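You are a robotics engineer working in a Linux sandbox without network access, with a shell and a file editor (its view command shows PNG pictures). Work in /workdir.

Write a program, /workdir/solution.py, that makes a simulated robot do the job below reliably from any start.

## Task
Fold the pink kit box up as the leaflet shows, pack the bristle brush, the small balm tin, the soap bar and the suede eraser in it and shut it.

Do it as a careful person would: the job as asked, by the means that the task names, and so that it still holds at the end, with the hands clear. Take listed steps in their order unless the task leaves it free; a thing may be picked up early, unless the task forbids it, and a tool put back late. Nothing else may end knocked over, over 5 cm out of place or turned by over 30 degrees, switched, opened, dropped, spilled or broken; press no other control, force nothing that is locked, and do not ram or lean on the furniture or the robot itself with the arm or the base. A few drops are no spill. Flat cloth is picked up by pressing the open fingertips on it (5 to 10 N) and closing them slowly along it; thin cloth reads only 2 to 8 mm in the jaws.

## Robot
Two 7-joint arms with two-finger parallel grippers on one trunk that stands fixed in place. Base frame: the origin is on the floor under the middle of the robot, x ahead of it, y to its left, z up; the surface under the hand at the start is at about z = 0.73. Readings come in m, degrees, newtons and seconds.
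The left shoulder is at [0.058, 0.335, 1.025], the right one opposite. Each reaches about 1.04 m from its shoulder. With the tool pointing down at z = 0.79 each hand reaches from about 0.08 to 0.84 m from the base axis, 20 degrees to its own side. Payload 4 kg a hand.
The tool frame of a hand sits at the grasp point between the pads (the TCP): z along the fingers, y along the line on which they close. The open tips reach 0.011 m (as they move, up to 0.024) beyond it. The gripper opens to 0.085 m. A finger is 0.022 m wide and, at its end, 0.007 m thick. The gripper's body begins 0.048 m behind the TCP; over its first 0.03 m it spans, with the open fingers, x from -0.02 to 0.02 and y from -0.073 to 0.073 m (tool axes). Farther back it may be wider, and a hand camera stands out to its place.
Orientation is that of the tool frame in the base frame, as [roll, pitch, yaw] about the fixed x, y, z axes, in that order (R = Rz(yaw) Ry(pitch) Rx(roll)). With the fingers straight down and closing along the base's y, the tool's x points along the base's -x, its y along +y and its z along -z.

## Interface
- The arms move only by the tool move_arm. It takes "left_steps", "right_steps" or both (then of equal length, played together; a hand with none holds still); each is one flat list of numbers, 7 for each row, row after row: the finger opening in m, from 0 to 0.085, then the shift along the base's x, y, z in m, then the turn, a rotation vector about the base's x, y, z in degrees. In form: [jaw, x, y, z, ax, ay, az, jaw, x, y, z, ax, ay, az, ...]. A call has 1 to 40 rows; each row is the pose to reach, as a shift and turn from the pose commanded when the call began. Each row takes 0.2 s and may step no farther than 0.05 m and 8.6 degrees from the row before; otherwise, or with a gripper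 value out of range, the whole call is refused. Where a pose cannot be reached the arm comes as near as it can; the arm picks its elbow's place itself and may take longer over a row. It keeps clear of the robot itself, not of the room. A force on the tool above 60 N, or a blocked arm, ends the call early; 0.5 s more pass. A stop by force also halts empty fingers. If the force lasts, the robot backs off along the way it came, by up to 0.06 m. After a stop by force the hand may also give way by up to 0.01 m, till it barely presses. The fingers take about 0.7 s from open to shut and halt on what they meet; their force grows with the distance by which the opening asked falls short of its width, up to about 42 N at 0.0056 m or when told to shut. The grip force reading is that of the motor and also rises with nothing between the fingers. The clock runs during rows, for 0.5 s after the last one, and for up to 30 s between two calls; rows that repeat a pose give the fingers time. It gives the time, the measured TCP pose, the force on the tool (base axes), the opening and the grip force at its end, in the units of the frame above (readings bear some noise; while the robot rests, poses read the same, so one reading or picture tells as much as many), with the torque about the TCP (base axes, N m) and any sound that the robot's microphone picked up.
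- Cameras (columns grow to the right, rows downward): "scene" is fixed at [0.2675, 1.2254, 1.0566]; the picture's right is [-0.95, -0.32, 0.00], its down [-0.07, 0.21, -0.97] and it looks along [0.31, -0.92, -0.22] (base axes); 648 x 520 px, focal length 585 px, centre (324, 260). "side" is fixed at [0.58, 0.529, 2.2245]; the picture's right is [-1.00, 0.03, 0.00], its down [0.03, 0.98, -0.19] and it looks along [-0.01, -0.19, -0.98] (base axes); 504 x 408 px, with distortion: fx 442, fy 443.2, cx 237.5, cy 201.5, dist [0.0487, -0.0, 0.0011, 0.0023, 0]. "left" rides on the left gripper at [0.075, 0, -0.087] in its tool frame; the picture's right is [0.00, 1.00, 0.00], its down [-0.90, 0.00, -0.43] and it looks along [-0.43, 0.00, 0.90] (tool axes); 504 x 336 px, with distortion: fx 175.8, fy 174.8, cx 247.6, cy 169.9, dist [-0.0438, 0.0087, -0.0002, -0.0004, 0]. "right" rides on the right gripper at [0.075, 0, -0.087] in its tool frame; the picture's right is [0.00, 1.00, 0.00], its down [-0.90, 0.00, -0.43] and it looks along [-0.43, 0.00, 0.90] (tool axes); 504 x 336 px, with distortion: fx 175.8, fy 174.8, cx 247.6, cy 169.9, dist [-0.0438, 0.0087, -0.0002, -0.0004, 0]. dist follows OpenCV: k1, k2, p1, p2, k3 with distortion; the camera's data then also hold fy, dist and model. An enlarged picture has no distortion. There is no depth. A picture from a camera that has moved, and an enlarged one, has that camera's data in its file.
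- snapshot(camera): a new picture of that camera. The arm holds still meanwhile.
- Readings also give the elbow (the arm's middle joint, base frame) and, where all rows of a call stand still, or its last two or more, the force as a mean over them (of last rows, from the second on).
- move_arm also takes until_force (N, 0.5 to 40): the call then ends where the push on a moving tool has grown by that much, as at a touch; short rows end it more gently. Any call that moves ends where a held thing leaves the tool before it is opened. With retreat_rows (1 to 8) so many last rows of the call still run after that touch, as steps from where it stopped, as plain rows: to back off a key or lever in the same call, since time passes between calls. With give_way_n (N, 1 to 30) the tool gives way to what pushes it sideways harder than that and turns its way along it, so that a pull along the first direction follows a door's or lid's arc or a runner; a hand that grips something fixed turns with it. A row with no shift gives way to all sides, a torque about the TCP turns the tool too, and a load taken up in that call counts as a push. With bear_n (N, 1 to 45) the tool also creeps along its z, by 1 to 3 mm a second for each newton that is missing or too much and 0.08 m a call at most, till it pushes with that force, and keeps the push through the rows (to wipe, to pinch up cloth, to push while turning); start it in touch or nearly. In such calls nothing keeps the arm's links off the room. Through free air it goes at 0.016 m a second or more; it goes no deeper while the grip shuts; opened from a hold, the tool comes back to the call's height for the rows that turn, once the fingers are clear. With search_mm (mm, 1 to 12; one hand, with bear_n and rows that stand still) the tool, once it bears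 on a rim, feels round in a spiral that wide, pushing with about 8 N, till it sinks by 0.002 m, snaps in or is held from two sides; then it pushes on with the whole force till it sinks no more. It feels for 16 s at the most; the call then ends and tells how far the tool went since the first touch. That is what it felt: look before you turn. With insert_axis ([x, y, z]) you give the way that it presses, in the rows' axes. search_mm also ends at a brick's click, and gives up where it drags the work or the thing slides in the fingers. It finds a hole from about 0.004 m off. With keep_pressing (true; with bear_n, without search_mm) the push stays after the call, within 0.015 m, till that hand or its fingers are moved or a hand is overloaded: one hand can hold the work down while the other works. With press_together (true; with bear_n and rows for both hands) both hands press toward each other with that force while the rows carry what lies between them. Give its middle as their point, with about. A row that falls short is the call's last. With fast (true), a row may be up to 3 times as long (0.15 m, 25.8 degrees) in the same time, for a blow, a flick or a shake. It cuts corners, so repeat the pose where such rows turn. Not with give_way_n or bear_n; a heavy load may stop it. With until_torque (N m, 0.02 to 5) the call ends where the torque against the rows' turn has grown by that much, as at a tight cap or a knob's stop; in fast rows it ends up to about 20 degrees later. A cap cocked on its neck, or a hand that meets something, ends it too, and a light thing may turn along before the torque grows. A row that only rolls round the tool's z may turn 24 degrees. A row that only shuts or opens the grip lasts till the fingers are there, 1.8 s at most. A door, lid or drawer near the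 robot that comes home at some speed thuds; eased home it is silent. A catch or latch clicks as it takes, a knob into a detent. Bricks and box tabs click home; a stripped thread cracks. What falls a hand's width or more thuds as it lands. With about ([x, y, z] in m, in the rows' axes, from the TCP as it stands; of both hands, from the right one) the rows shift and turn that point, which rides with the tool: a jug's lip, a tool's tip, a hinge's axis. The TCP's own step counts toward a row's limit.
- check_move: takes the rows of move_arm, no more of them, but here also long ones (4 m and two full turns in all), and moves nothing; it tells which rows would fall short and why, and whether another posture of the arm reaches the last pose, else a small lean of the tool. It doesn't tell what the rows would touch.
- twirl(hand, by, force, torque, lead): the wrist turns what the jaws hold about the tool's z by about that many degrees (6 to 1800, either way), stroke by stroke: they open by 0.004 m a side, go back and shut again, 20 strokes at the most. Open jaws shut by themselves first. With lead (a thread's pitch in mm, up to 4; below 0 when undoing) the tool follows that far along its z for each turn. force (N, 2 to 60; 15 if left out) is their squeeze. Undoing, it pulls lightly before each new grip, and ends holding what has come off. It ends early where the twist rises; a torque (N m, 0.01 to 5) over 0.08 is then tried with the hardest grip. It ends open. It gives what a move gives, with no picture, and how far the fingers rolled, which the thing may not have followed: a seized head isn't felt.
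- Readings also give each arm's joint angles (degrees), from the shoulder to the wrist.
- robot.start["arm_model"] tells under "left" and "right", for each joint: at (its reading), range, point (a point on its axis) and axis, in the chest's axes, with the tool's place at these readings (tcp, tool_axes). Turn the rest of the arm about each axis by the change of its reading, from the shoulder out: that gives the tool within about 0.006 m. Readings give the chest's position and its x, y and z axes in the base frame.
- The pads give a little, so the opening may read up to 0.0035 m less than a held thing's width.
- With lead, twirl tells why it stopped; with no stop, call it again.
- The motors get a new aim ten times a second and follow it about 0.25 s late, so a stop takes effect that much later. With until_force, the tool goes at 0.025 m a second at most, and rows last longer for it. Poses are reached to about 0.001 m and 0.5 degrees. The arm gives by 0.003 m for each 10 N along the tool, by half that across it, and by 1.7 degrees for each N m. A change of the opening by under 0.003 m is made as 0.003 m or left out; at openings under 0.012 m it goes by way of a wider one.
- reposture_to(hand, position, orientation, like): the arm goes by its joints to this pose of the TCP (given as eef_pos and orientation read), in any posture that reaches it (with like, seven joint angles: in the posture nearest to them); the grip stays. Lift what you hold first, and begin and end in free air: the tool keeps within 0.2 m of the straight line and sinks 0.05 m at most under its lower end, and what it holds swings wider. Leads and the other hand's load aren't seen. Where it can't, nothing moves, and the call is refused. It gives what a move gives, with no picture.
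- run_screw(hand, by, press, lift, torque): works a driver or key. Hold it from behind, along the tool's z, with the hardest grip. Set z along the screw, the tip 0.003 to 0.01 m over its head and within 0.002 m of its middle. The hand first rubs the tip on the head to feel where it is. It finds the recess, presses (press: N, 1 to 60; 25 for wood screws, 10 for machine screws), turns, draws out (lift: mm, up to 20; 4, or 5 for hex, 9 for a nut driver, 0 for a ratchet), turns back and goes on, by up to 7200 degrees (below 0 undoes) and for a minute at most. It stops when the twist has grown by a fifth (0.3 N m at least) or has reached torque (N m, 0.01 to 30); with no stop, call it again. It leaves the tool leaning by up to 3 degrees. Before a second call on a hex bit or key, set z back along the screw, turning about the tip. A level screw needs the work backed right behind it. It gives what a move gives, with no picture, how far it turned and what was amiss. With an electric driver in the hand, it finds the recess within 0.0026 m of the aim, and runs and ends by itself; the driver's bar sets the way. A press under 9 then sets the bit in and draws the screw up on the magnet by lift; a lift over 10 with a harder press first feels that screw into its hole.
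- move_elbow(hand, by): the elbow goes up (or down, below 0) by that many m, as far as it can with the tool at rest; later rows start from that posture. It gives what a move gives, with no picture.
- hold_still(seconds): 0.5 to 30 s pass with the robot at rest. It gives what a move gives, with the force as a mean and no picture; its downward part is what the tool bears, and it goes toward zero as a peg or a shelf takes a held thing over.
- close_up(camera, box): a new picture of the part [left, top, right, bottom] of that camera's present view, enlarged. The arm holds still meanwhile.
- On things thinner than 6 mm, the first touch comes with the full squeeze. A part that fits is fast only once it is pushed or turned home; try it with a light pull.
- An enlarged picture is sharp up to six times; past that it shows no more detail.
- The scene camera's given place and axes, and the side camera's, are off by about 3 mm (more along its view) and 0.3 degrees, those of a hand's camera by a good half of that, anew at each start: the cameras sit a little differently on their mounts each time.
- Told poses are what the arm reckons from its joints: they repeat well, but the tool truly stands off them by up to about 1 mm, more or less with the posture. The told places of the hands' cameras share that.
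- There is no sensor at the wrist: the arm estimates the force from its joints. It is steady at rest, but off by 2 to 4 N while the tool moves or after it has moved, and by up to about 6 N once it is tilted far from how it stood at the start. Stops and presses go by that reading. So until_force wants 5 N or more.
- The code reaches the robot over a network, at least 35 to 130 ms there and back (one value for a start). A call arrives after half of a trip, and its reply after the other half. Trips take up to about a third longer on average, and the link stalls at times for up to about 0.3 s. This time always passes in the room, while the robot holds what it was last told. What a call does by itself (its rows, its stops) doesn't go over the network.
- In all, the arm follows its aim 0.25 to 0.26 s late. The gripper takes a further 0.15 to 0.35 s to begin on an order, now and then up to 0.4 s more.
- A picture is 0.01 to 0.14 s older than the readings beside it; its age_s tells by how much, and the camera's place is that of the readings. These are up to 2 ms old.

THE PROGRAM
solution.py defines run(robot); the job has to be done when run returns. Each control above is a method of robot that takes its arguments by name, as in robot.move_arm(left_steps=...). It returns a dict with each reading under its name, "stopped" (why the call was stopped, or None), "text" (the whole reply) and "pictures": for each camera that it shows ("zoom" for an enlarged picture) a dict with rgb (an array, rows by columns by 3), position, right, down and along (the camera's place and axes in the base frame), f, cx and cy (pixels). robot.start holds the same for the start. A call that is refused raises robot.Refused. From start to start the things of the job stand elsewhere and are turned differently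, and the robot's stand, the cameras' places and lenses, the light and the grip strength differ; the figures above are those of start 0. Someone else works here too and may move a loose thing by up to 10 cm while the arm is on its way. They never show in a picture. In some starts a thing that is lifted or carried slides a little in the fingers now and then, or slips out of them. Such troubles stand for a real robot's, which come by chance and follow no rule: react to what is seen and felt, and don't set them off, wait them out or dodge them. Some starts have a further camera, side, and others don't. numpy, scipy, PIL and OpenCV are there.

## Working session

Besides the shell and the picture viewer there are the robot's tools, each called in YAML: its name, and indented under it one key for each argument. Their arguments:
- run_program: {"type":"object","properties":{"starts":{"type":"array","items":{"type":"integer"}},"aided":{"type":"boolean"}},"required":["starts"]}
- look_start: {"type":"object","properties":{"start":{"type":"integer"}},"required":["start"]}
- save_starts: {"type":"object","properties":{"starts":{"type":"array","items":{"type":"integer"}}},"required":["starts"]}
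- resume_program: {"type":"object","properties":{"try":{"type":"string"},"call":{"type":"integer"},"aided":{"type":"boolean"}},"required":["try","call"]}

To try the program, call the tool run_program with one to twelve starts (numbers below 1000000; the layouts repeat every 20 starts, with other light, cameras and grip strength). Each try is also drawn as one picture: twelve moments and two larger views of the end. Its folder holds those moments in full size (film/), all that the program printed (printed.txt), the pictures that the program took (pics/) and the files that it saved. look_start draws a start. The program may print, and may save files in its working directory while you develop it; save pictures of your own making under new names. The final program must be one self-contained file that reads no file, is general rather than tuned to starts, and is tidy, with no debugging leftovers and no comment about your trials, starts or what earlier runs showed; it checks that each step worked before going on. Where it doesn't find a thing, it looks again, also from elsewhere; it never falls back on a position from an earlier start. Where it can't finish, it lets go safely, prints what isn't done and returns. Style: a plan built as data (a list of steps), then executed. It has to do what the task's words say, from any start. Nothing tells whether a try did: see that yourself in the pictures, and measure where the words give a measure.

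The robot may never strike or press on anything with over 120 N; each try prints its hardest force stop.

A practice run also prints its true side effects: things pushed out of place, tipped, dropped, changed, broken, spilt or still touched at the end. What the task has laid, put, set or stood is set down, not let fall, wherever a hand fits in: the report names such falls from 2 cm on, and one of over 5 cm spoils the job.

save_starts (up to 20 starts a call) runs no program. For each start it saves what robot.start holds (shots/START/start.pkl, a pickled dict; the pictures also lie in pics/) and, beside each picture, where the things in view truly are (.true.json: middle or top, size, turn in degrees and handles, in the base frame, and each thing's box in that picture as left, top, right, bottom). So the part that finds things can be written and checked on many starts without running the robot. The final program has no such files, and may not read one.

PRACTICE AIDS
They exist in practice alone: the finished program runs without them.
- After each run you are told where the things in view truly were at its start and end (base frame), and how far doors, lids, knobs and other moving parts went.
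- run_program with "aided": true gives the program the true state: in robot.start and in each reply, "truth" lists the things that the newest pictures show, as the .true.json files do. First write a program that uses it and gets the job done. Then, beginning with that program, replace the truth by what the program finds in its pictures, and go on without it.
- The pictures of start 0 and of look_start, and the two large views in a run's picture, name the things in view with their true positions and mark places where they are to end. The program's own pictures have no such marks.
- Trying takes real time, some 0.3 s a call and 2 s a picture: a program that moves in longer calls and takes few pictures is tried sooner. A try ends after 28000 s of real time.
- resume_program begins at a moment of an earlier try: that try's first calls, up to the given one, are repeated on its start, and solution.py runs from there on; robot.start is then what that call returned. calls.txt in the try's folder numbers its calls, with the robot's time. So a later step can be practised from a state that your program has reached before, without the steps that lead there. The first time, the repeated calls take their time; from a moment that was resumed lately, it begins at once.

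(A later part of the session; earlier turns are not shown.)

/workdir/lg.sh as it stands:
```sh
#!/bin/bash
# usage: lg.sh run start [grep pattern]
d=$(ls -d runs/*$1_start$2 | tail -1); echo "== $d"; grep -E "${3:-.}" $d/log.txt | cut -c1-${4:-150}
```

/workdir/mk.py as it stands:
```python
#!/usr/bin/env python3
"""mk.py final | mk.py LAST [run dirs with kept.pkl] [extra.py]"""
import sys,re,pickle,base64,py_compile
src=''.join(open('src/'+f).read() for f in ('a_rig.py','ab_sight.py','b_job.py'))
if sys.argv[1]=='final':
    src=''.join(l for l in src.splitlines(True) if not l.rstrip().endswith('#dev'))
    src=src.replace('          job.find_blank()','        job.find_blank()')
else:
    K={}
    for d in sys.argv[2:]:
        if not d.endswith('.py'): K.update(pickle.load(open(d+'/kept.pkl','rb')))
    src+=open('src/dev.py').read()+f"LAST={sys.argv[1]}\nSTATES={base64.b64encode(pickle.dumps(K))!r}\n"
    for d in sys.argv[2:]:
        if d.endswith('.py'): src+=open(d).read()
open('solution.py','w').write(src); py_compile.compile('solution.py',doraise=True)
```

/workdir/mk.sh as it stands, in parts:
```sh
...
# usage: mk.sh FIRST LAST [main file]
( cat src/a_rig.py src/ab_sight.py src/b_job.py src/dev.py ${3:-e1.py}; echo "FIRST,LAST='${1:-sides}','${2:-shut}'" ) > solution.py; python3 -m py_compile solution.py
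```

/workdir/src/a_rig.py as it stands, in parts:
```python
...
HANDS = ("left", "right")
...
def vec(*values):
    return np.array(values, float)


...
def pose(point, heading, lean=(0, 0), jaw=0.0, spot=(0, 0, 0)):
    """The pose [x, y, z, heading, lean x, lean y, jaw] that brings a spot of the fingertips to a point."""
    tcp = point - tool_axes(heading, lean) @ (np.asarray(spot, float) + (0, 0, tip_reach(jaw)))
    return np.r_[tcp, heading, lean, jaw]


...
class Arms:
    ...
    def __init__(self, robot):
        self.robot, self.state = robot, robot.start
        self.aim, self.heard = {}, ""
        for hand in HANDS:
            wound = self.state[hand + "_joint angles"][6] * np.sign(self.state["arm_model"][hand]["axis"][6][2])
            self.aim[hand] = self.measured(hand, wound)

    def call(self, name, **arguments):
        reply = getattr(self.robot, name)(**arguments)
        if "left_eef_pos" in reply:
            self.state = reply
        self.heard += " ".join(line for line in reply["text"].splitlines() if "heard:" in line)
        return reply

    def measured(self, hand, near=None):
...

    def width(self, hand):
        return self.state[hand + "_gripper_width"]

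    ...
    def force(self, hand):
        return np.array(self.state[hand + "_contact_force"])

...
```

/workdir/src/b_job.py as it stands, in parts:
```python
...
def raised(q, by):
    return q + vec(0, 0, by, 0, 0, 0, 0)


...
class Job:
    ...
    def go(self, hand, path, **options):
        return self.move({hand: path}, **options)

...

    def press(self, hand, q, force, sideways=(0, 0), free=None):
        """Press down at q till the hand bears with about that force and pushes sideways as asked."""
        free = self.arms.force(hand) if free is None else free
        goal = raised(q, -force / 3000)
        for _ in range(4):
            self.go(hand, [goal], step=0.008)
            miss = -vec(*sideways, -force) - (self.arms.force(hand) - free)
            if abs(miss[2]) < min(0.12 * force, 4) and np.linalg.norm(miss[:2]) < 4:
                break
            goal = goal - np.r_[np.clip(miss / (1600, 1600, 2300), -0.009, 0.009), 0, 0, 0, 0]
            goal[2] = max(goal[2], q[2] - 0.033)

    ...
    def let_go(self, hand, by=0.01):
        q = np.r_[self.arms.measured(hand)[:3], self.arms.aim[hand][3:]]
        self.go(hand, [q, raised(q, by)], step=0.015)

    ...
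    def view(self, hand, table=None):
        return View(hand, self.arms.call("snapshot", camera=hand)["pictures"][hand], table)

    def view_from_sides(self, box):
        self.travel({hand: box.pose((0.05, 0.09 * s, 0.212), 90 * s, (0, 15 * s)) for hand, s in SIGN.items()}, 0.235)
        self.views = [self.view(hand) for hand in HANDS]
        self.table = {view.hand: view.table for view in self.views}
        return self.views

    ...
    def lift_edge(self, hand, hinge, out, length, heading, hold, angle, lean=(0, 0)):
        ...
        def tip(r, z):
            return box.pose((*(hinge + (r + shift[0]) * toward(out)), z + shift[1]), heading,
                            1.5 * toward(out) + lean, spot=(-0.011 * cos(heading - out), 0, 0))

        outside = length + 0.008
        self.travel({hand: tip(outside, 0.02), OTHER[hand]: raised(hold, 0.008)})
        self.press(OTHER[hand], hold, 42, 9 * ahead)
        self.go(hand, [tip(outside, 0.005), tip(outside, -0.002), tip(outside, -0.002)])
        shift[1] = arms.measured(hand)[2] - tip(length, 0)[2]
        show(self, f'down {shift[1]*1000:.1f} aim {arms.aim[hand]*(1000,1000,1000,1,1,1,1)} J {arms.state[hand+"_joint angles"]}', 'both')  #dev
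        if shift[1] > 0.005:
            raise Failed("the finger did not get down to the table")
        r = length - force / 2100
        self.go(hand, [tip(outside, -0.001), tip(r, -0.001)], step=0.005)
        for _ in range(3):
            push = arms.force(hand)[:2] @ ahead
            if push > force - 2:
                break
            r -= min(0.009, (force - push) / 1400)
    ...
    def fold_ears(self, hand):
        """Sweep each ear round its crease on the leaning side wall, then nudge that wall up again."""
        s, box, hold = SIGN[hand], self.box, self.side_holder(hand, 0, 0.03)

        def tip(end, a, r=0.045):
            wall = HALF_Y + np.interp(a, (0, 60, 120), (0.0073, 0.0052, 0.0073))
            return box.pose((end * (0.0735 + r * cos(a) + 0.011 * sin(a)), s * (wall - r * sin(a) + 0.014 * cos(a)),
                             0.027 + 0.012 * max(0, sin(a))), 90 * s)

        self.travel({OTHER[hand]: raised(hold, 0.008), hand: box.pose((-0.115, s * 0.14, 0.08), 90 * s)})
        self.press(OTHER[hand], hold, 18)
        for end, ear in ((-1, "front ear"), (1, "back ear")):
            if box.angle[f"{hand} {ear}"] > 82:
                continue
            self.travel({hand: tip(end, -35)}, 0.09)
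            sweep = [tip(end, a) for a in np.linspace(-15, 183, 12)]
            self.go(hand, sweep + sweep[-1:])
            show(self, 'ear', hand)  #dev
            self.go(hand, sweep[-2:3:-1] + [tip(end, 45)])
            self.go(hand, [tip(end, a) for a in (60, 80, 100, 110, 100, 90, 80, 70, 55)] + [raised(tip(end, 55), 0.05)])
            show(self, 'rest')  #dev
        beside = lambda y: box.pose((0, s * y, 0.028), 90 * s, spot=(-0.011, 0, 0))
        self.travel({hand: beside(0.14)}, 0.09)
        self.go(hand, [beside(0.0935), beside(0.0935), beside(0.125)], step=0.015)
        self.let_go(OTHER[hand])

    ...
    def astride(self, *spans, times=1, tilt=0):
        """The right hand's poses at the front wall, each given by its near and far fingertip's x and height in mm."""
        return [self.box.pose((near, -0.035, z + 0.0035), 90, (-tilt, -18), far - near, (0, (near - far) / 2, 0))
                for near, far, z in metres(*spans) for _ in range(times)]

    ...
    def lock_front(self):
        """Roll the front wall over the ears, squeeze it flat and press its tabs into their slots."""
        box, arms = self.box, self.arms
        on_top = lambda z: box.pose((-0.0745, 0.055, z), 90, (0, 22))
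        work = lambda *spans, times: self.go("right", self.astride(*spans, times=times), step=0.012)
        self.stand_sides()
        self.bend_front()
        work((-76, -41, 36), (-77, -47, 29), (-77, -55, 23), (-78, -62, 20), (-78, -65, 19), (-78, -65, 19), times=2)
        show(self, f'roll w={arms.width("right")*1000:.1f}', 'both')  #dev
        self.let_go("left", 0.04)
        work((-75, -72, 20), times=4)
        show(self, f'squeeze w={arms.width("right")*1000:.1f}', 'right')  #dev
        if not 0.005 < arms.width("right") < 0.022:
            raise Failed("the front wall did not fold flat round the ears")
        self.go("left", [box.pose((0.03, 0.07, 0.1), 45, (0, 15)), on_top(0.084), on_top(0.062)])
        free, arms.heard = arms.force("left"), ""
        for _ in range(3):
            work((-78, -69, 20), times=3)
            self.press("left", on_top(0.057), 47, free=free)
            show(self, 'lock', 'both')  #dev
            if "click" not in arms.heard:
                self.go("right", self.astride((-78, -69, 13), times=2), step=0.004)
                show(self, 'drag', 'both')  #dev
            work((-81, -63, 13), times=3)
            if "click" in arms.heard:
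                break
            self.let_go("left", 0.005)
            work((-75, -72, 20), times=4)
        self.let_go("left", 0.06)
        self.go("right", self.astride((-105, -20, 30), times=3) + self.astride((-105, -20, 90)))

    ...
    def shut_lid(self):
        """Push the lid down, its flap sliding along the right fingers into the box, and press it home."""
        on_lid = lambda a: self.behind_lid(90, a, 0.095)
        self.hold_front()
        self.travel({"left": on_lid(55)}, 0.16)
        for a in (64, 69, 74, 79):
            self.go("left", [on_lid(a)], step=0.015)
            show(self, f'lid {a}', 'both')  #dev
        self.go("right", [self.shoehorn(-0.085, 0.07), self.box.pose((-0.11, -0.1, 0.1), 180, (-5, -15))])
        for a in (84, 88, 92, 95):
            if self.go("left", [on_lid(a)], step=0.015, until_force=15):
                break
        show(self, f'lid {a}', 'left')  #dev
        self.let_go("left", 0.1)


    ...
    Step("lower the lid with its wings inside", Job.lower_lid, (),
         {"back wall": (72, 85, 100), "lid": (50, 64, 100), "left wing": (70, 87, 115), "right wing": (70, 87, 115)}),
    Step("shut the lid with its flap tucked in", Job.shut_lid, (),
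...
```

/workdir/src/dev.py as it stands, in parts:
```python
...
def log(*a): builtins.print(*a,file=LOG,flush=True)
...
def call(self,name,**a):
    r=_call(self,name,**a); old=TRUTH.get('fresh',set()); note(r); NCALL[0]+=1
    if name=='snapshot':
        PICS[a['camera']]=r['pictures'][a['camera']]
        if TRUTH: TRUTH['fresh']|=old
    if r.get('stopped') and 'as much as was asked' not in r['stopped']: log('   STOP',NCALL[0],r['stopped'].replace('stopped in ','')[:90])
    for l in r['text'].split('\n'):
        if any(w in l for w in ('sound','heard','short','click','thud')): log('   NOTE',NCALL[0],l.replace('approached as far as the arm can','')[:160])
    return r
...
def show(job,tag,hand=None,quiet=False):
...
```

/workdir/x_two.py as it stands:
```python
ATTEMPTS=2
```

```bash
cd /workdir && for d in runs/061_* runs/058_* runs/057_*; do echo "$d: $(grep -E 'squeeze|click|\] lock:|roll w' $d/log.txt | sed -E 's/sL=[0-9]+ sR=[0-9]+ //; s/beR=[0-9]+ //; s/ box [0-9,-]+//; s/\|r.*//; s/heard: //; s/fw=[0-9]+ //' | sed -E '/roll/s/\|l.*//' | tr '\n' ' ' | tr -s ' ' | cut -c1-260)"; done; grep -n "on_top = " runs/058_start65/solution.py
```

```text
runs/061_start100: [106] roll w=17.6: top=16 in=139 [109] squeeze w=15.6: top=23 in=136 tilt 1 NOTE 114 click, click [114] lock: top=80 in=101 |l z54 e5,-0,18 F-2,-4,47 
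runs/061_start101: [103] roll w=17.6: top=22 in=136 [106] squeeze w=13.3: top=37 in=131 NOTE 109 click, click [111] lock: top=81 in=99 |l z53 e4,1,17 F-0,0,50 
runs/061_start102: [106] roll w=17.3: top=16 in=138 [109] squeeze w=15.2: top=25 in=136 NOTE 112 click, click [116] lock: top=94 in=87 |l z46 e8,0,24 F-1,-1,23 
runs/061_start104: [104] roll w=15.5: top=28 in=133 [107] squeeze w=14.1: top=33 in=132 tilt 1 NOTE 110 click, click [112] lock: top=91 in=90 |l z51 e3,1,18 F-1,2,49 
runs/061_start105: [104] roll w=18.0: top=21 in=137 [107] squeeze w=13.9: top=35 in=132 NOTE 110 click, click [112] lock: top=81 in=99 |l z54 e4,0,19 F0,2,48 
runs/061_start108: [105] roll w=16.3: top=21 in=136 [108] squeeze w=14.4: top=32 in=133 NOTE 111 click, click [114] lock: top=95 in=86 |l z46 e6,1,20 F-1,3,48 
runs/061_start109: [138] roll w=18.7: top=15 in=139 [140] squeeze w=16.1: top=24 in=136 [145] lock: top=50 in=124 |l z50 e5,-1,22 F-1,-3,44 [153] lock: top=63 in=117 |l z48 e5,-0,22 F-3,-2,45 [161] lock: top=65 in=114 |l z48 e5,-1,22 F-4,-2,45 [179] roll w=13.3: top=56 in=117 [1
runs/061_start110: [104] roll w=18.0: top=19 in=138 [107] squeeze w=14.8: top=31 in=133 tilt 1 NOTE 110 click, click [112] lock: top=84 in=97 |l z51 e4,1,18 F-3,1,50 
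runs/061_start116: [101] roll w=16.4: top=25 in=135 [104] squeeze w=13.5: top=37 in=131 tilt 1 NOTE 107 click, click [109] lock: top=85 in=95 |l z53 e4,-0,16 F1,-2,47 
runs/061_start117: [101] roll w=16.0: top=23 in=135 [104] squeeze w=13.1: top=34 in=132 NOTE 107 click, click [109] lock: top=94 in=86 |l z50 e5,2,17 F0,2,48 
runs/058_start65: [107] roll w=18.3: top=21 in=137 [110] squeeze w=13.6: top=37 in=131 NOTE 113 click, click [114] lock: top=88 in=92 |l z53 e3,-1,18 F-4,-2,45 
runs/058_start68: [110] roll w=18.9: top=19 in=137 [113] squeeze w=15.2: top=31 in=133 NOTE 117 click, click [120] lock: top=94 in=86 |l z52 e6,-2,20 F0,-2,46 
runs/058_start69: [109] roll w=18.0: top=16 in=139 [111] squeeze w=15.5: top=24 in=136 NOTE 115 click, click [116] lock: top=84 in=97 |l z53 e7,-0,24 F-1,-0,45 
runs/058_start70: [110] roll w=16.8: top=26 in=135 [113] squeeze w=11.5: top=44 in=128 NOTE 116 click, click [117] lock: top=86 in=94 |l z53 e4,0,19 F-4,1,46 
runs/058_start77: [107] roll w=16.0: top=24 in=135 [109] squeeze w=13.7: top=33 in=133 NOTE 112 click, click [114] lock: top=85 in=95 |l z47 e1,1,16 F-2,3,48 
runs/058_start79: [105] roll w=18.5: top=22 in=136 [108] squeeze w=13.5: top=37 in=131 NOTE 111 click, click [113] lock: top=95 in=86 |l z46 e1,0,16 F2,1,43 
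runs/058_start82: [109] roll w=17.1: top=22 in=137 [111] squeeze w=13.2: top=37 in=132 NOTE 115 click, click [115] lock: top=79 in=101 |l z53 e5,-1,18 F0,-0,46 
runs/057_start76: [15] roll w=18.5: top=25 in=135 [18] squeeze w=13.2: top=40 in=130 NOTE 21 click, click [23] lock: top=94 in=86 |l z52 e4,-1,18 F1,-0,50 
656:        on_top = lambda z: box.pose((-0.072, 0.055, z), 90, (0, 22))
```

```bash
cd /workdir && python3 - <<'E'
s=open('src/b_job.py').read()
s=s.replace('''        show(self, f'down {shift[1]*1000:.1f} aim {arms.aim[hand]*(1000,1000,1000,1,1,1,1)} J {arms.state[hand+"_joint angles"]}', 'both')  #dev
''','')
s=s.replace('''    def press(self, hand, q, force, sideways=(0, 0), free=None):
        """Press down at q till the hand bears with about that force and pushes sideways as asked."""
        free = self.arms.force(hand) if free is None else free
        goal = raised(q, -force / 3000)
        for _ in range(4):
            self.go(hand, [goal], step=0.008)
            miss = -vec(*sideways, -force) - (self.arms.force(hand) - free)
            if abs(miss[2]) < min(0.12 * force, 4) and np.linalg.norm(miss[:2]) < 4:
                break
''','''    def press(self, hand, q, force, sideways=(0, 0), done=bool):
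        """Press down at q till the hand bears with about that force and pushes sideways as asked, or till done()."""
        free, goal = self.arms.force(hand), raised(q, -force / 3000)
        for _ in range(4):
            self.go(hand, [goal], step=0.008)
            miss = -vec(*sideways, -force) - (self.arms.force(hand) - free)
            if force == 47: show(self, 'pressing', hand)  #dev
            if done() or abs(miss[2]) < min(0.12 * force, 4) and np.linalg.norm(miss[:2]) < 4:
                break
''')
old=s[s.index('        self.go("left", [box.pose((0.03, 0.07, 0.1), 45'):s.index('        self.let_go("left", 0.06)')]
new='''        self.go("left", [box.pose((0.03, 0.07, 0.1), 0, (0, 15)), on_top(0.084), on_top(0.064)])
        arms.clicks = 0
        locked = lambda: arms.clicks >= 2
        for _ in range(3):
            work((-78, -69, 20), times=3)
            self.press("left", on_top(0.056), 47, done=locked)
            for span in ((-78, -69, 13), (-81, -63, 13)):
                if not locked():
                    self.go("right", self.astride(span, times=3), step=0.004)
                    show(self, 'drag', 'both')  #dev
            if locked():
                break
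            self.let_go("left", 0.008)
            work((-75, -72, 20), times=4)
'''
s=s.replace(old,new)
s=s.replace("on_top = lambda z: box.pose((-0.0745, 0.055, z), 90, (0, 22))","on_top = lambda z: box.pose((-0.076, 0.052, z), 0, (0, 18))")
s=s.replace('''        self.views = [self.view(hand) for hand in HANDS]
''','''        self.arms.take_bearings()
        self.views = [self.view(hand) for hand in HANDS]
''')
s=s.replace('''            self.go(hand, sweep[-2:3:-1] + [tip(end, 45)])
''','''            self.go(hand, sweep[-2:3:-1] + [tip(end, 45)])
            show(self, 'back', hand)  #dev
''')
s=s.replace('''            self.go("left", [on_lid(a)], step=0.015)
            show(self, f'lid {a}', 'both')  #dev''','''            if self.go("left", [on_lid(a)], step=0.015, until_force=15):
                break
            show(self, f'lid {a}', 'both')  #dev''')
s=s.replace('"left wing": (70, 87, 115), "right wing": (70, 87, 115)','"left wing": (60, 87, 120), "right wing": (60, 87, 120)')
open('src/b_job.py','w').write(s)
s=open('src/a_rig.py').read()
s=s.replace('self.aim, self.heard = {}, ""','self.aim, self.clicks = {}, 0')
s=s.replace('''        self.heard += " ".join(line for line in reply["text"].splitlines() if "heard:" in line)
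''','''        self.clicks += sum(line.count("click") for line in reply["text"].splitlines() if "heard:" in line)
''')
s=s.replace('''    def width(self, hand):''','''    def take_bearings(self):
        """With the hands in free air: where the robot has given way by itself, go on from where the hand is."""
        for hand in HANDS:
            if np.linalg.norm((self.measured(hand) - self.aim[hand])[:3]) > 0.002:
                log('   RESYNC', hand, (self.measured(hand) - self.aim[hand])[:3] * 1000)  #dev
                self.aim[hand] = np.r_[self.measured(hand)[:6], self.aim[hand][6]]

    def width(self, hand):''')
open('src/a_rig.py','w').write(s)
s=open('src/dev.py').read()
s=s.replace("if any(w in l for w in ('sound','heard','short','click','thud')): log(","if name=='move_arm' and l.strip() and not re.match(r'time|left_|right_|chest|left joints|right joints|stopped in|truth',l): log(")
open('src/dev.py','w').write(s)
E
./mk.py 6 x_two.py
```

```text
(no output)
```

run_program:
  starts: [109,102,117,110,100,107]
  aided: true

```text
start 109: the program ran to its end; ended at 228 s after 120 calls; force stops 0; side effects: none; picture: runs/064_start109/film.png
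truly, at the start (base frame, m): pink kit box middle [0.562, 0.262, 0.731], turned -92.0 degrees; bristle brush middle [0.605, -0.06, 0.749], turned -90.0 degrees; pink kit box inside top [0.563, 0.262, 0.733], turned -92.0 degrees; small balm tin middle [0.53, 0.005, 0.748], turned -90.0 degrees; soap bar middle [0.525, -0.088, 0.748], turned -86.0 degrees; suede eraser middle [0.452, -0.03, 0.747], turned -95.0 degrees; pink kit box back wall middle [0.663, 0.259, 0.731], turned to -0.0 degrees (shut 90.0, open 0.0); pink kit box front wall middle [0.46, 0.266, 0.731], turned to -0.0 degrees (shut 90.0, open 0.0); pink kit box left side middle [0.565, 0.378, 0.731], turned to 0.0 degrees (shut 90.0, open 0.0); pink kit box right side middle [0.558, 0.146, 0.731], turned to 0.0 degrees (shut 90.0, open 0.0); pink kit box wall top middle [0.432, 0.267, 0.731], turned to -0.0 degrees (shut 90.0, open 0.0); pink kit box left back ear middle [0.666, 0.375, 0.731], turned to 0.0 degrees (shut 90.0, open 0.0); pink kit box right back ear middle [0.658, 0.143, 0.731], turned to 0.0 degrees (shut 90.0, open 0.0); pink kit box left front ear middle [0.463, 0.382, 0.731], turned to -0.0 degrees (shut 90.0, open 0.0); pink kit box right front ear middle [0.455, 0.15, 0.731], turned to -0.0 degrees (shut 90.0, open 0.0); pink kit box inner wall middle [0.405, 0.267, 0.731], turned to 0.0 degrees (shut 90.0, open 0.0)
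truly, at the end (base frame, m): pink kit box middle [0.577, 0.269, 0.732], turned -91.0 degrees; bristle brush middle [0.605, -0.06, 0.749], turned -90.0 degrees; pink kit box inside top [0.578, 0.269, 0.733], turned -91.0 degrees; small balm tin middle [0.53, 0.005, 0.748], turned -90.0 degrees; soap bar middle [0.525, -0.088, 0.748], turned -86.0 degrees; suede eraser middle [0.452, -0.03, 0.747], turned -95.0 degrees; pink kit box left side middle [0.578, 0.361, 0.756], turned to 89.1 degrees (shut 90.0, open 0.0); pink kit box left back ear middle [0.651, 0.332, 0.756], turned to 89.4 degrees (shut 90.0, open 0.0); pink kit box right side middle [0.575, 0.177, 0.756], turned to 89.1 degrees (shut 90.0, open 0.0); pink kit box right back ear middle [0.648, 0.203, 0.756], turned to 90.7 degrees (shut 90.0, open 0.0); pink kit box wall top middle [0.503, 0.271, 0.781], turned to 84.8 degrees (shut 90.0, open 0.0); pink kit box left front ear middle [0.504, 0.333, 0.756], turned to 89.6 degrees (shut 90.0, open 0.0); pink kit box inner wall middle [0.507, 0.27, 0.757], turned to 94.3 degrees (shut 90.0, open 0.0); pink kit box front wall middle [0.5, 0.271, 0.756], turned to 89.4 degrees (shut 90.0, open 0.0); pink kit box back wall middle [0.678, 0.267, 0.732], turned to -0.0 degrees (shut 90.0, open 0.0); pink kit box left lid wing middle [0.779, 0.37, 0.732], turned to 0.0 degrees (shut 90.0, open 0.0)
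truly, parts that move: pink kit box back wall turns from 90 (shut) to 0 (open) degrees: -0 at the start, -0.2 to -0 on the way, -0 at the end; pink kit box front wall turns from 90 (shut) to 0 (open) degrees: -0 at the start, -0.1 to 90.7 on the way, 89.4 at the end; pink kit box left side turns from 90 (shut) to 0 (open) degrees: 0 at the start, 0 to 135.9 on the way, 89.1 at the end; pink kit box right side turns from 90 (shut) to 0 (open) degrees: 0 at the start, 0 to 137.6 on the way, 89.1 at the end; pink kit box wall top turns from 90 (shut) to 0 (open) degrees: -0 at the start, -0 to 87.8 on the way, 84.8 at the end; pink kit box left back ear turns from 90 (shut) to 0 (open) degrees: 0 at the start, -2.5 to 171.5 on the way, 89.4 at the end; pink kit box right back ear turns from 90 (shut) to 0 (open) degrees: 0 at the start, -5.3 to 172 on the way, 90.7 at the end; pink kit box left front ear turns from 90 (shut) to 0 (open) degrees: -0 at the start, -2.5 to 170.6 on the way, 89.6 at the end

start 102: the program ran to its end; ended at 222 s after 117 calls; force stops 0; side effects: none; picture: runs/064_start102/film.png
truly, at the start (base frame, m): pink kit box middle [0.504, 0.211, 0.731], turned -94.0 degrees; bristle brush middle [0.555, -0.11, 0.749], turned -90.0 degrees; pink kit box inside top [0.505, 0.211, 0.733], turned -94.0 degrees; small balm tin middle [0.48, -0.045, 0.748], turned -90.0 degrees; soap bar middle [0.475, -0.138, 0.748], turned -86.0 degrees; suede eraser middle [0.402, -0.08, 0.747], turned -95.0 degrees; pink kit box back wall middle [0.605, 0.204, 0.731], turned to -0.0 degrees (shut 90.0, open 0.0); pink kit box front wall middle [0.403, 0.218, 0.731], turned to -0.0 degrees (shut 90.0, open 0.0); pink kit box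 right side middle [0.495, 0.095, 0.731], turned to 0.0 degrees (shut 90.0, open 0.0); pink kit box left side middle [0.512, 0.327, 0.731], turned to 0.0 degrees (shut 90.0, open 0.0); pink kit box wall top middle [0.375, 0.22, 0.731], turned to -0.0 degrees (shut 90.0, open 0.0); pink kit box right back ear middle [0.596, 0.088, 0.731], turned to 0.0 degrees (shut 90.0, open 0.0); pink kit box right front ear middle [0.393, 0.103, 0.731], turned to -0.0 degrees (shut 90.0, open 0.0); pink kit box inner wall middle [0.348, 0.222, 0.731], turned to 0.0 degrees (shut 90.0, open 0.0); pink kit box left back ear middle [0.613, 0.319, 0.731], turned to 0.0 degrees (shut 90.0, open 0.0); pink kit box left front ear middle [0.41, 0.334, 0.731], turned to -0.0 degrees (shut 90.0, open 0.0)
truly, at the end (base frame, m): pink kit box middle [0.51, 0.215, 0.732], turned -94.0 degrees; bristle brush middle [0.555, -0.11, 0.749], turned -90.0 degrees; pink kit box inside top [0.512, 0.215, 0.733], turned -94.0 degrees; small balm tin middle [0.48, -0.045, 0.748], turned -90.0 degrees; soap bar middle [0.475, -0.138, 0.748], turned -86.0 degrees; suede eraser middle [0.402, -0.08, 0.747], turned -95.0 degrees; pink kit box left back ear middle [0.588, 0.275, 0.756], turned to 88.4 degrees (shut 90.0, open 0.0); pink kit box left side middle [0.516, 0.307, 0.756], turned to 88.9 degrees (shut 90.0, open 0.0); pink kit box right back ear middle [0.578, 0.146, 0.756], turned to 91.9 degrees (shut 90.0, open 0.0); pink kit box right side middle [0.504, 0.123, 0.756], turned to 88.9 degrees (shut 90.0, open 0.0); pink kit box wall top middle [0.437, 0.22, 0.781], turned to 79.7 degrees (shut 90.0, open 0.0); pink kit box left front ear middle [0.441, 0.282, 0.757], turned to 89.6 degrees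 (shut 90.0, open 0.0); pink kit box inner wall middle [0.441, 0.219, 0.758], turned to 99.3 degrees (shut 90.0, open 0.0); pink kit box back wall middle [0.611, 0.208, 0.732], turned to -0.0 degrees (shut 90.0, open 0.0); pink kit box front wall middle [0.434, 0.22, 0.756], turned to 89.5 degrees (shut 90.0, open 0.0); pink kit box left lid wing middle [0.717, 0.308, 0.732], turned to 0.0 degrees (shut 90.0, open 0.0)
truly, parts that move: pink kit box back wall turns from 90 (shut) to 0 (open) degrees: -0 at the start, -1 to -0 on the way, -0 at the end; pink kit box front wall turns from 90 (shut) to 0 (open) degrees: -0 at the start, -0.1 to 90.7 on the way, 89.5 at the end; pink kit box right side turns from 90 (shut) to 0 (open) degrees: 0 at the start, 0 to 137.6 on the way, 88.9 at the end; pink kit box left side turns from 90 (shut) to 0 (open) degrees: 0 at the start, 0 to 136.6 on the way, 88.9 at the end; pink kit box wall top turns from 90 (shut) to 0 (open) degrees: -0 at the start, -0 to 81.2 on the way, 79.7 at the end; pink kit box right back ear turns from 90 (shut) to 0 (open) degrees: 0 at the start, -5.3 to 172 on the way, 91.9 at the end; pink kit box right front ear turns from 90 (shut) to 0 (open) degrees: -0 at the start, -5.4 to 171.5 on the way, 89.6 at the end; pink kit box inner wall turns from 90 (shut) to 0 (open) degrees: 0 at the start, 0 to 138 on the way, 99.3 at the end

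start 117: the program ran to its end; ended at 208 s after 114 calls; force stops 0; side effects: none; picture: runs/064_start117/film.png
truly, at the start (base frame, m): pink kit box middle [0.435, 0.155, 0.731], turned -90.0 degrees; bristle brush middle [0.505, -0.16, 0.749], turned -90.0 degrees; pink kit box inside top [0.437, 0.155, 0.733], turned -90.0 degrees; small balm tin middle [0.43, -0.095, 0.748], turned -90.0 degrees; soap bar middle [0.425, -0.188, 0.748], turned -86.0 degrees; suede eraser middle [0.352, -0.13, 0.747], turned -95.0 degrees; pink kit box left back ear middle [0.536, 0.271, 0.731], turned to 0.0 degrees (shut 90.0, open 0.0); pink kit box back wall middle [0.537, 0.155, 0.731], turned to -0.0 degrees (shut 90.0, open 0.0); pink kit box left side middle [0.435, 0.271, 0.731], turned to 0.0 degrees (shut 90.0, open 0.0); goods board middle [0.43, -0.14, 0.734], turned -90.0 degrees; pink kit box left lid wing middle [0.636, 0.261, 0.731], turned to 0.0 degrees (shut 90.0, open 0.0); pink kit box lid middle [0.633, 0.155, 0.731], turned to 0.0 degrees (shut 90.0, open 0.0); pink kit box left front ear middle [0.333, 0.271, 0.731], turned to -0.0 degrees (shut 90.0, open 0.0); pink kit box front wall middle [0.334, 0.155, 0.731], turned to -0.0 degrees (shut 90.0, open 0.0); pink kit box right back ear middle [0.536, 0.039, 0.731], turned to 0.0 degrees (shut 90.0, open 0.0); pink kit box right side middle [0.435, 0.039, 0.731], turned to 0.0 degrees (shut 90.0, open 0.0)
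truly, at the end (base frame, m): pink kit box middle [0.449, 0.16, 0.732], turned -89.0 degrees; bristle brush middle [0.505, -0.16, 0.749], turned -90.0 degrees; pink kit box inside top [0.45, 0.16, 0.733], turned -89.0 degrees; small balm tin middle [0.43, -0.095, 0.748], turned -90.0 degrees; soap bar middle [0.425, -0.188, 0.748], turned -86.0 degrees; suede eraser middle [0.352, -0.13, 0.747], turned -95.0 degrees; pink kit box left back ear middle [0.523, 0.226, 0.756], turned to 86.8 degrees (shut 90.0, open 0.0); pink kit box left side middle [0.448, 0.252, 0.756], turned to 89.0 degrees (shut 90.0, open 0.0); pink kit box right side middle [0.45, 0.068, 0.756], turned to 89.0 degrees (shut 90.0, open 0.0); pink kit box right back ear middle [0.524, 0.097, 0.756], turned to 87.2 degrees (shut 90.0, open 0.0); pink kit box wall top middle [0.375, 0.16, 0.781], turned to 81.9 degrees (shut 90.0, open 0.0); pink kit box left front ear middle [0.375, 0.222, 0.757], turned to 89.6 degrees (shut 90.0, open 0.0); pink kit box right front ear middle [0.376, 0.097, 0.757], turned to 89.6 degrees (shut 90.0, open 0.0); pink kit box inner wall middle [0.379, 0.16, 0.757], turned to 97.1 degrees (shut 90.0, open 0.0); pink kit box back wall middle [0.55, 0.162, 0.732], turned to -0.0 degrees (shut 90.0, open 0.0); pink kit box front wall middle [0.372, 0.16, 0.756], turned to 89.5 degrees (shut 90.0, open 0.0)
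truly, parts that move: pink kit box left back ear turns from 90 (shut) to 0 (open) degrees: 0 at the start, -5.5 to 171.7 on the way, 86.8 at the end; pink kit box back wall turns from 90 (shut) to 0 (open) degrees: -0 at the start, -0.3 to 0.1 on the way, -0 at the end; pink kit box left side turns from 90 (shut) to 0 (open) degrees: 0 at the start, 0 to 137.6 on the way, 89 at the end; pink kit box left lid wing turns from 90 (shut) to 0 (open) degrees: 0 at the start, 0 to 0 on the way, 0 at the end; pink kit box lid turns from 90 (shut) to 0 (open) degrees: 0 at the start, 0 to 0 on the way, -0 at the end; pink kit box left front ear turns from 90 (shut) to 0 (open) degrees: -0 at the start, -5.5 to 171.9 on the way, 89.6 at the end; pink kit box front wall turns from 90 (shut) to 0 (open) degrees: -0 at the start, -0.1 to 90.7 on the way, 89.5 at the end; pink kit box right back ear turns from 90 (shut) to 0 (open) degrees: 0 at the start, -4.4 to 172 on the way, 87.2 at the end

start 110: the program ran to its end; ended at 236 s after 117 calls; force stops 0; side effects: none; picture: runs/064_start110/film.png
truly, at the start (base frame, m): pink kit box middle [0.466, 0.164, 0.731], turned -91.0 degrees; bristle brush middle [0.505, -0.16, 0.749], turned -90.0 degrees; pink kit box inside top [0.467, 0.164, 0.733], turned -91.0 degrees; small balm tin middle [0.43, -0.095, 0.748], turned -90.0 degrees; soap bar middle [0.425, -0.188, 0.748], turned -86.0 degrees; suede eraser middle [0.352, -0.13, 0.747], turned -95.0 degrees; pink kit box back wall middle [0.567, 0.161, 0.731], turned to -0.0 degrees (shut 90.0, open 0.0); pink kit box left side middle [0.468, 0.28, 0.731], turned to 0.0 degrees (shut 90.0, open 0.0); pink kit box left back ear middle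 [0.569, 0.277, 0.731], turned to 0.0 degrees (shut 90.0, open 0.0); pink kit box front wall middle [0.364, 0.166, 0.731], turned to -0.0 degrees (shut 90.0, open 0.0); pink kit box left front ear middle [0.366, 0.282, 0.731], turned to -0.0 degrees (shut 90.0, open 0.0); pink kit box right side middle [0.463, 0.047, 0.731], turned to 0.0 degrees (shut 90.0, open 0.0); pink kit box lid middle [0.663, 0.159, 0.731], turned to 0.0 degrees (shut 90.0, open 0.0); pink kit box right back ear middle [0.563, 0.045, 0.731], turned to 0.0 degrees (shut 90.0, open 0.0); pink kit box wall top middle [0.337, 0.167, 0.731], turned to -0.0 degrees (shut 90.0, open 0.0); pink kit box left lid wing middle [0.669, 0.264, 0.731], turned to 0.0 degrees (shut 90.0, open 0.0)
truly, at the end (base frame, m): pink kit box middle [0.477, 0.171, 0.732], turned -92.0 degrees; bristle brush middle [0.505, -0.16, 0.749], turned -90.0 degrees; pink kit box inside top [0.479, 0.171, 0.733], turned -92.0 degrees; small balm tin middle [0.43, -0.095, 0.748], turned -90.0 degrees; soap bar middle [0.425, -0.188, 0.748], turned -86.0 degrees; suede eraser middle [0.352, -0.13, 0.747], turned -95.0 degrees; pink kit box left back ear middle [0.551, 0.234, 0.756], turned to 92.1 degrees (shut 90.0, open 0.0); pink kit box left side middle [0.48, 0.263, 0.756], turned to 89.0 degrees (shut 90.0, open 0.0); pink kit box right side middle [0.475, 0.079, 0.756], turned to 89.0 degrees (shut 90.0, open 0.0); pink kit box right back ear middle [0.549, 0.105, 0.756], turned to 89.0 degrees (shut 90.0, open 0.0); pink kit box wall top middle [0.404, 0.173, 0.781], turned to 81.7 degrees (shut 90.0, open 0.0); pink kit box left front ear middle [0.406, 0.236, 0.757], turned to 89.6 degrees (shut 90.0, open 0.0);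 pink kit box right front ear middle [0.402, 0.111, 0.757], turned to 89.6 degrees (shut 90.0, open 0.0); pink kit box inner wall middle [0.408, 0.173, 0.757], turned to 97.4 degrees (shut 90.0, open 0.0); pink kit box front wall middle [0.401, 0.173, 0.756], turned to 89.5 degrees (shut 90.0, open 0.0); pink kit box back wall middle [0.579, 0.168, 0.732], turned to -0.0 degrees (shut 90.0, open 0.0)
truly, parts that move: pink kit box back wall turns from 90 (shut) to 0 (open) degrees: -0 at the start, -0.9 to -0 on the way, -0 at the end; pink kit box left side turns from 90 (shut) to 0 (open) degrees: 0 at the start, 0 to 137.4 on the way, 89 at the end; pink kit box left back ear turns from 90 (shut) to 0 (open) degrees: 0 at the start, -5.1 to 172 on the way, 92.1 at the end; pink kit box front wall turns from 90 (shut) to 0 (open) degrees: -0 at the start, -0.1 to 90.7 on the way, 89.5 at the end; pink kit box left front ear turns from 90 (shut) to 0 (open) degrees: -0 at the start, -5.1 to 171.3 on the way, 89.6 at the end; pink kit box right side turns from 90 (shut) to 0 (open) degrees: 0 at the start, 0 to 137.3 on the way, 89 at the end; pink kit box lid turns from 90 (shut) to 0 (open) degrees: 0 at the start, 0 to 0 on the way, -0 at the end; pink kit box right back ear turns from 90 (shut) to 0 (open) degrees: 0 at the start, -4.9 to 172 on the way, 89 at the end

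start 100: the program ran to its end; ended at 226 s after 119 calls; force stops 0; side effects: none; picture: runs/064_start100/film.png
truly, at the start (base frame, m): pink kit box middle [0.499, 0.218, 0.731], turned -90.0 degrees; bristle brush middle [0.555, -0.11, 0.749], turned -90.0 degrees; pink kit box inside top [0.501, 0.218, 0.733], turned -90.0 degrees; small balm tin middle [0.48, -0.045, 0.748], turned -90.0 degrees; soap bar middle [0.475, -0.138, 0.748], turned -86.0 degrees; suede eraser middle [0.402, -0.08, 0.747], turned -95.0 degrees; pink kit box left side middle [0.5, 0.335, 0.731], turned to 0.0 degrees (shut 90.0, open 0.0); pink kit box left back ear middle [0.6, 0.334, 0.731], turned to 0.0 degrees (shut 90.0, open 0.0); pink kit box back wall middle [0.6, 0.218, 0.731], turned to -0.0 degrees (shut 90.0, open 0.0); pink kit box left front ear middle [0.397, 0.335, 0.731], turned to -0.0 degrees (shut 90.0, open 0.0); pink kit box front wall middle [0.398, 0.219, 0.731], turned to -0.0 degrees (shut 90.0, open 0.0); pink kit box left lid wing middle [0.7, 0.323, 0.731], turned to 0.0 degrees (shut 90.0, open 0.0); pink kit box lid middle [0.696, 0.217, 0.731], turned to 0.0 degrees (shut 90.0, open 0.0); pink kit box wall top middle [0.37, 0.219, 0.731], turned to -0.0 degrees (shut 90.0, open 0.0); pink kit box right side middle [0.498, 0.102, 0.731], turned to 0.0 degrees (shut 90.0, open 0.0); pink kit box right back ear middle [0.599, 0.102, 0.731], turned to 0.0 degrees (shut 90.0, open 0.0)
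truly, at the end (base frame, m): pink kit box middle [0.509, 0.224, 0.732], turned -90.0 degrees; bristle brush middle [0.555, -0.11, 0.749], turned -90.0 degrees; pink kit box inside top [0.511, 0.224, 0.733], turned -90.0 degrees; small balm tin middle [0.48, -0.045, 0.748], turned -90.0 degrees; soap bar middle [0.475, -0.138, 0.748], turned -86.0 degrees; suede eraser middle [0.402, -0.08, 0.747], turned -95.0 degrees; pink kit box left back ear middle [0.584, 0.288, 0.756], turned to 86.9 degrees (shut 90.0, open 0.0); pink kit box right back ear middle [0.582, 0.159, 0.756], turned to 90.8 degrees (shut 90.0, open 0.0); pink kit box left side middle [0.51, 0.316, 0.756], turned to 89.1 degrees (shut 90.0, open 0.0); pink kit box right side middle [0.509, 0.132, 0.756], turned to 89.1 degrees (shut 90.0, open 0.0); pink kit box wall top middle [0.436, 0.224, 0.781], turned to 85.3 degrees (shut 90.0, open 0.0); pink kit box left front ear middle [0.436, 0.287, 0.756], turned to 89.6 degrees (shut 90.0, open 0.0); pink kit box right front ear middle [0.436, 0.162, 0.756], turned to 89.6 degrees (shut 90.0, open 0.0); pink kit box inner wall middle [0.44, 0.224, 0.757], turned to 93.9 degrees (shut 90.0, open 0.0); pink kit box back wall middle [0.611, 0.223, 0.732], turned to 0.0 degrees (shut 90.0, open 0.0); pink kit box front wall middle [0.433, 0.224, 0.756], turned to 89.4 degrees (shut 90.0, open 0.0)
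truly, parts that move: pink kit box left side turns from 90 (shut) to 0 (open) degrees: 0 at the start, 0 to 137 on the way, 89.1 at the end; pink kit box left back ear turns from 90 (shut) to 0 (open) degrees: 0 at the start, -4.3 to 171.9 on the way, 86.9 at the end; pink kit box back wall turns from 90 (shut) to 0 (open) degrees: -0 at the start, -1 to 0.1 on the way, 0 at the end; pink kit box left front ear turns from 90 (shut) to 0 (open) degrees: -0 at the start, -4.3 to 171.6 on the way, 89.6 at the end; pink kit box front wall turns from 90 (shut) to 0 (open) degrees: -0 at the start, -0.1 to 90.7 on the way, 89.4 at the end; pink kit box left lid wing turns from 90 (shut) to 0 (open) degrees: 0 at the start, 0 to 0 on the way, 0 at the end; pink kit box lid turns from 90 (shut) to 0 (open) degrees: 0 at the start, 0 to 0 on the way, -0 at the end; pink kit box wall top turns from 90 (shut) to 0 (open) degrees: -0 at the start, -0 to 86.4 on the way, 85.3 at the end

start 107: the program ran to its end; ended at 234 s after 120 calls; force stops 0; side effects: none; picture: runs/064_start107/film.png
truly, at the start (base frame, m): pink kit box middle [0.567, 0.167, 0.731], turned -91.0 degrees; bristle brush middle [0.605, -0.16, 0.749], turned -90.0 degrees; pink kit box inside top [0.569, 0.167, 0.733], turned -91.0 degrees; small balm tin middle [0.53, -0.095, 0.748], turned -90.0 degrees; soap bar middle [0.525, -0.188, 0.748], turned -86.0 degrees; suede eraser middle [0.452, -0.13, 0.747], turned -95.0 degrees; goods board middle [0.53, -0.14, 0.734], turned -90.0 degrees; pink kit box front wall middle [0.466, 0.169, 0.731], turned to -0.0 degrees (shut 90.0, open 0.0); pink kit box wall top middle [0.438, 0.169, 0.731], turned to -0.0 degrees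 (shut 90.0, open 0.0); pink kit box left front ear middle [0.466, 0.285, 0.731], turned to -0.0 degrees (shut 90.0, open 0.0); pink kit box left side middle [0.569, 0.284, 0.731], turned to 0.0 degrees (shut 90.0, open 0.0); pink kit box inner wall middle [0.411, 0.169, 0.731], turned to 0.0 degrees (shut 90.0, open 0.0); pink kit box right front ear middle [0.463, 0.053, 0.731], turned to -0.0 degrees (shut 90.0, open 0.0); pink kit box back wall middle [0.669, 0.166, 0.731], turned to -0.0 degrees (shut 90.0, open 0.0); pink kit box right side middle [0.566, 0.051, 0.731], turned to 0.0 degrees (shut 90.0, open 0.0); pink kit box left back ear middle [0.67, 0.282, 0.731], turned to 0.0 degrees (shut 90.0, open 0.0)
truly, at the end (base frame, m): pink kit box middle [0.583, 0.172, 0.732], turned -90.0 degrees; bristle brush middle [0.605, -0.16, 0.749], turned -90.0 degrees; pink kit box inside top [0.585, 0.172, 0.733], turned -90.0 degrees; small balm tin middle [0.53, -0.095, 0.748], turned -90.0 degrees; soap bar middle [0.525, -0.188, 0.748], turned -86.0 degrees; suede eraser middle [0.452, -0.13, 0.747], turned -95.0 degrees; pink kit box left side middle [0.584, 0.263, 0.756], turned to 89.0 degrees (shut 90.0, open 0.0); pink kit box left back ear middle [0.658, 0.236, 0.756], turned to 88.4 degrees (shut 90.0, open 0.0); pink kit box right side middle [0.583, 0.08, 0.756], turned to 89.0 degrees (shut 90.0, open 0.0); pink kit box right back ear middle [0.655, 0.107, 0.756], turned to 92.1 degrees (shut 90.0, open 0.0); pink kit box wall top middle [0.51, 0.172, 0.781], turned to 82.3 degrees (shut 90.0, open 0.0); pink kit box left front ear middle [0.51, 0.235, 0.757], turned to 89.6 degrees (shut 90.0, open 0.0); pink kit box right front ear middle [0.51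, 0.109, 0.757], turned to 89.6 degrees (shut 90.0, open 0.0); pink kit box inner wall middle [0.514, 0.172, 0.757], turned to 96.8 degrees (shut 90.0, open 0.0); pink kit box front wall middle [0.507, 0.172, 0.756], turned to 89.5 degrees (shut 90.0, open 0.0); pink kit box back wall middle [0.685, 0.171, 0.731], turned to -0.0 degrees (shut 90.0, open 0.0)
truly, parts that move: pink kit box front wall turns from 90 (shut) to 0 (open) degrees: -0 at the start, -0.1 to 90.7 on the way, 89.5 at the end; pink kit box wall top turns from 90 (shut) to 0 (open) degrees: -0 at the start, -0 to 84.9 on the way, 82.3 at the end; pink kit box left front ear turns from 90 (shut) to 0 (open) degrees: -0 at the start, -3.4 to 172 on the way, 89.6 at the end; pink kit box left side turns from 90 (shut) to 0 (open) degrees: 0 at the start, 0 to 136.5 on the way, 89 at the end; pink kit box inner wall turns from 90 (shut) to 0 (open) degrees: 0 at the start, 0 to 139.2 on the way, 96.8 at the end; pink kit box right front ear turns from 90 (shut) to 0 (open) degrees: -0 at the start, -3.8 to 172 on the way, 89.6 at the end; pink kit box back wall turns from 90 (shut) to 0 (open) degrees: -0 at the start, -1 to 0.1 on the way, -0 at the end; pink kit box right side turns from 90 (shut) to 0 (open) degrees: 0 at the start, 0 to 136.7 on the way, 89 at the end
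```

```bash
cd /workdir && for d in runs/064_*; do echo "== $d"; grep -E 'squeeze|NOTE|pressing|drag|RESYNC|PRINT|== lock|passed' $d/log.txt | sed -E 's/sL=[0-9]+ sR=[0-9]+ //; s/beR=[0-9]+ //' | cut -c1-130; done; ./lg.sh 064 109 'ear:|back:|rest:|== fold_ears' 100
```

```text
== runs/064_start100
[109] squeeze w=16.8: fw=91 top=23 in=137 box 504,221,-1 tilt 1 |r z28 e2,1,6 F2,-3,8
[112] pressing: fw=90 top=60 in=119 box 504,221,-1 |l z53 e3,0,14 F-1,-2,31
   NOTE 113 heard: click, click
[114] pressing: fw=90 top=86 in=94 box 504,220,0 |l z50 e6,1,19 F-1,-1,47
[119] == lock_front  t=226 [509.5 223.7  -0. ] m0.98 fw=88/89 top=90/85 in=90/94 sL=90/89 sR=89/89 err [0.1 0.1 0.3]
== runs/064_start102
[108] squeeze w=14.7: fw=91 top=27 in=135 box 505,212,-4 tilt 1 |r z30 e3,2,8 F1,-1,11
   NOTE 112 heard: click, click
[112] pressing: fw=90 top=81 in=99 box 504,211,-5 |l z51 e2,0,12 F-4,1,32
[117] == lock_front  t=221 [509.5 213.8  -3.4] m0.98 fw=89/90 top=90/80 in=89/99 sL=89/89 sR=89/89 err [-0.7 -1.2  0.4]
== runs/064_start107
[110] squeeze w=16.0: fw=91 top=22 in=137 box 571,167,-1 tilt 1 |r z29 e2,1,7 F2,-2,9
[113] pressing: fw=90 top=66 in=114 box 572,167,-1 |l z53 e2,0,14 F-4,0,25
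   NOTE 115 heard: click, click
[115] pressing: fw=90 top=84 in=97 box 571,168,-1 |l z51 e6,0,21 F-2,1,45
   RESYNC left [-0.1 -1.1 -1.8]
[120] == lock_front  t=234 [584.1 171.7  -0.1] m0.97 fw=88/90 top=88/82 in=89/97 sL=90/89 sR=89/89 err [0.7 0.1 0.2]
== runs/064_start109
[110] squeeze w=15.6: fw=91 top=23 in=137 box 567,265,-1 |r z30 e4,1,8 F0,-0,7
[113] pressing: fw=90 top=74 in=107 box 568,264,-2 |l z52 e2,0,13 F-2,-2,25
   NOTE 114 heard: click, click
[115] pressing: fw=90 top=88 in=93 box 567,264,-2 |l z50 e4,1,20 F-5,0,46
   RESYNC left [ 0.5  0.1 -2. ]
[120] == lock_front  t=228 [576.  268.1  -0.8] m0.98 fw=89/89 top=90/85 in=90/94 sL=90/89 sR=90/89 err [-0.6 -0.9  0.4]
== runs/064_start110
[106] squeeze w=13.9: fw=91 top=33 in=132 box 466,167,-2 tilt 1 |r z27 e0,2,5 F2,-0,8
   NOTE 110 heard: click, click
[112] pressing: fw=90 top=84 in=96 box 467,168,-2 |l z51 e3,0,12 F-1,-1,31
[117] == lock_front  t=236 [476.7 173.2  -1.8] m0.97 fw=88/90 top=91/82 in=90/97 sL=90/89 sR=89/89 err [-0.7  2.  -0.2]
== runs/064_start117
[105] squeeze w=14.4: fw=91 top=31 in=134 box 441,157,1 |r z27 e2,1,5 F1,-1,8
   NOTE 109 heard: click, click
[109] pressing: fw=90 top=84 in=96 box 442,156,0 |l z51 e2,-0,12 F-5,-1,35
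[114] == lock_front  t=208 [449.5 160.2   0.9] m0.98 fw=88/90 top=88/82 in=90/97 sL=90/89 sR=89/89 err [ 0.7 -0.2  0.3]
== runs/064_start109
[51] ear: sL=70 sR=56 feR=172 box 565,264,-1 |r z27 e-0,0,0 F1,0,1
[52] back: sL=70 sR=56 box 565,264,-1 |r z34 e0,0,-1 F0,0,-0
[53] rest: sL=70 sR=57 box 565,264,-1
[55] ear: sL=70 sR=56 beR=172 box 565,264,-1 |r z28 e0,0,1 F0,0,0
[56] back: sL=70 sR=56 box 565,264,-1 |r z34 e0,-0,-1 F-0,-1,-1
[57] rest: sL=70 sR=56 box 565,264,-1
[63] == fold_ears right t=111 [564.6 262.8  -0.7] m0.98 sR=71/71 feR=88/89 beR=91/92 err [-0.6 -0.8 
[70] ear: sL=61 sR=71 feL=171 box 566,265,-1 |l z28 e0,-0,1 F-0,-2,-1
[71] back: sL=61 sR=71 box 566,265,-1 |l z36 e-0,0,1 F1,-0,-1
[72] rest: sL=61 sR=71 box 566,265,-1
[74] ear: sL=60 sR=71 beL=172 box 566,265,-1 |l z27 e-0,-1,0 F0,-1,-0
[75] back: sL=60 sR=71 box 566,265,-1 |l z35 e-0,1,-1 F-1,-2,-0
[76] rest: sL=60 sR=71 box 566,265,-1
[82] == fold_ears left t=148 [565.7 263.9  -0.8] m0.98 sL=71/70 feL=88/88 beL=91/92 err [-0.5 -0.7  
```

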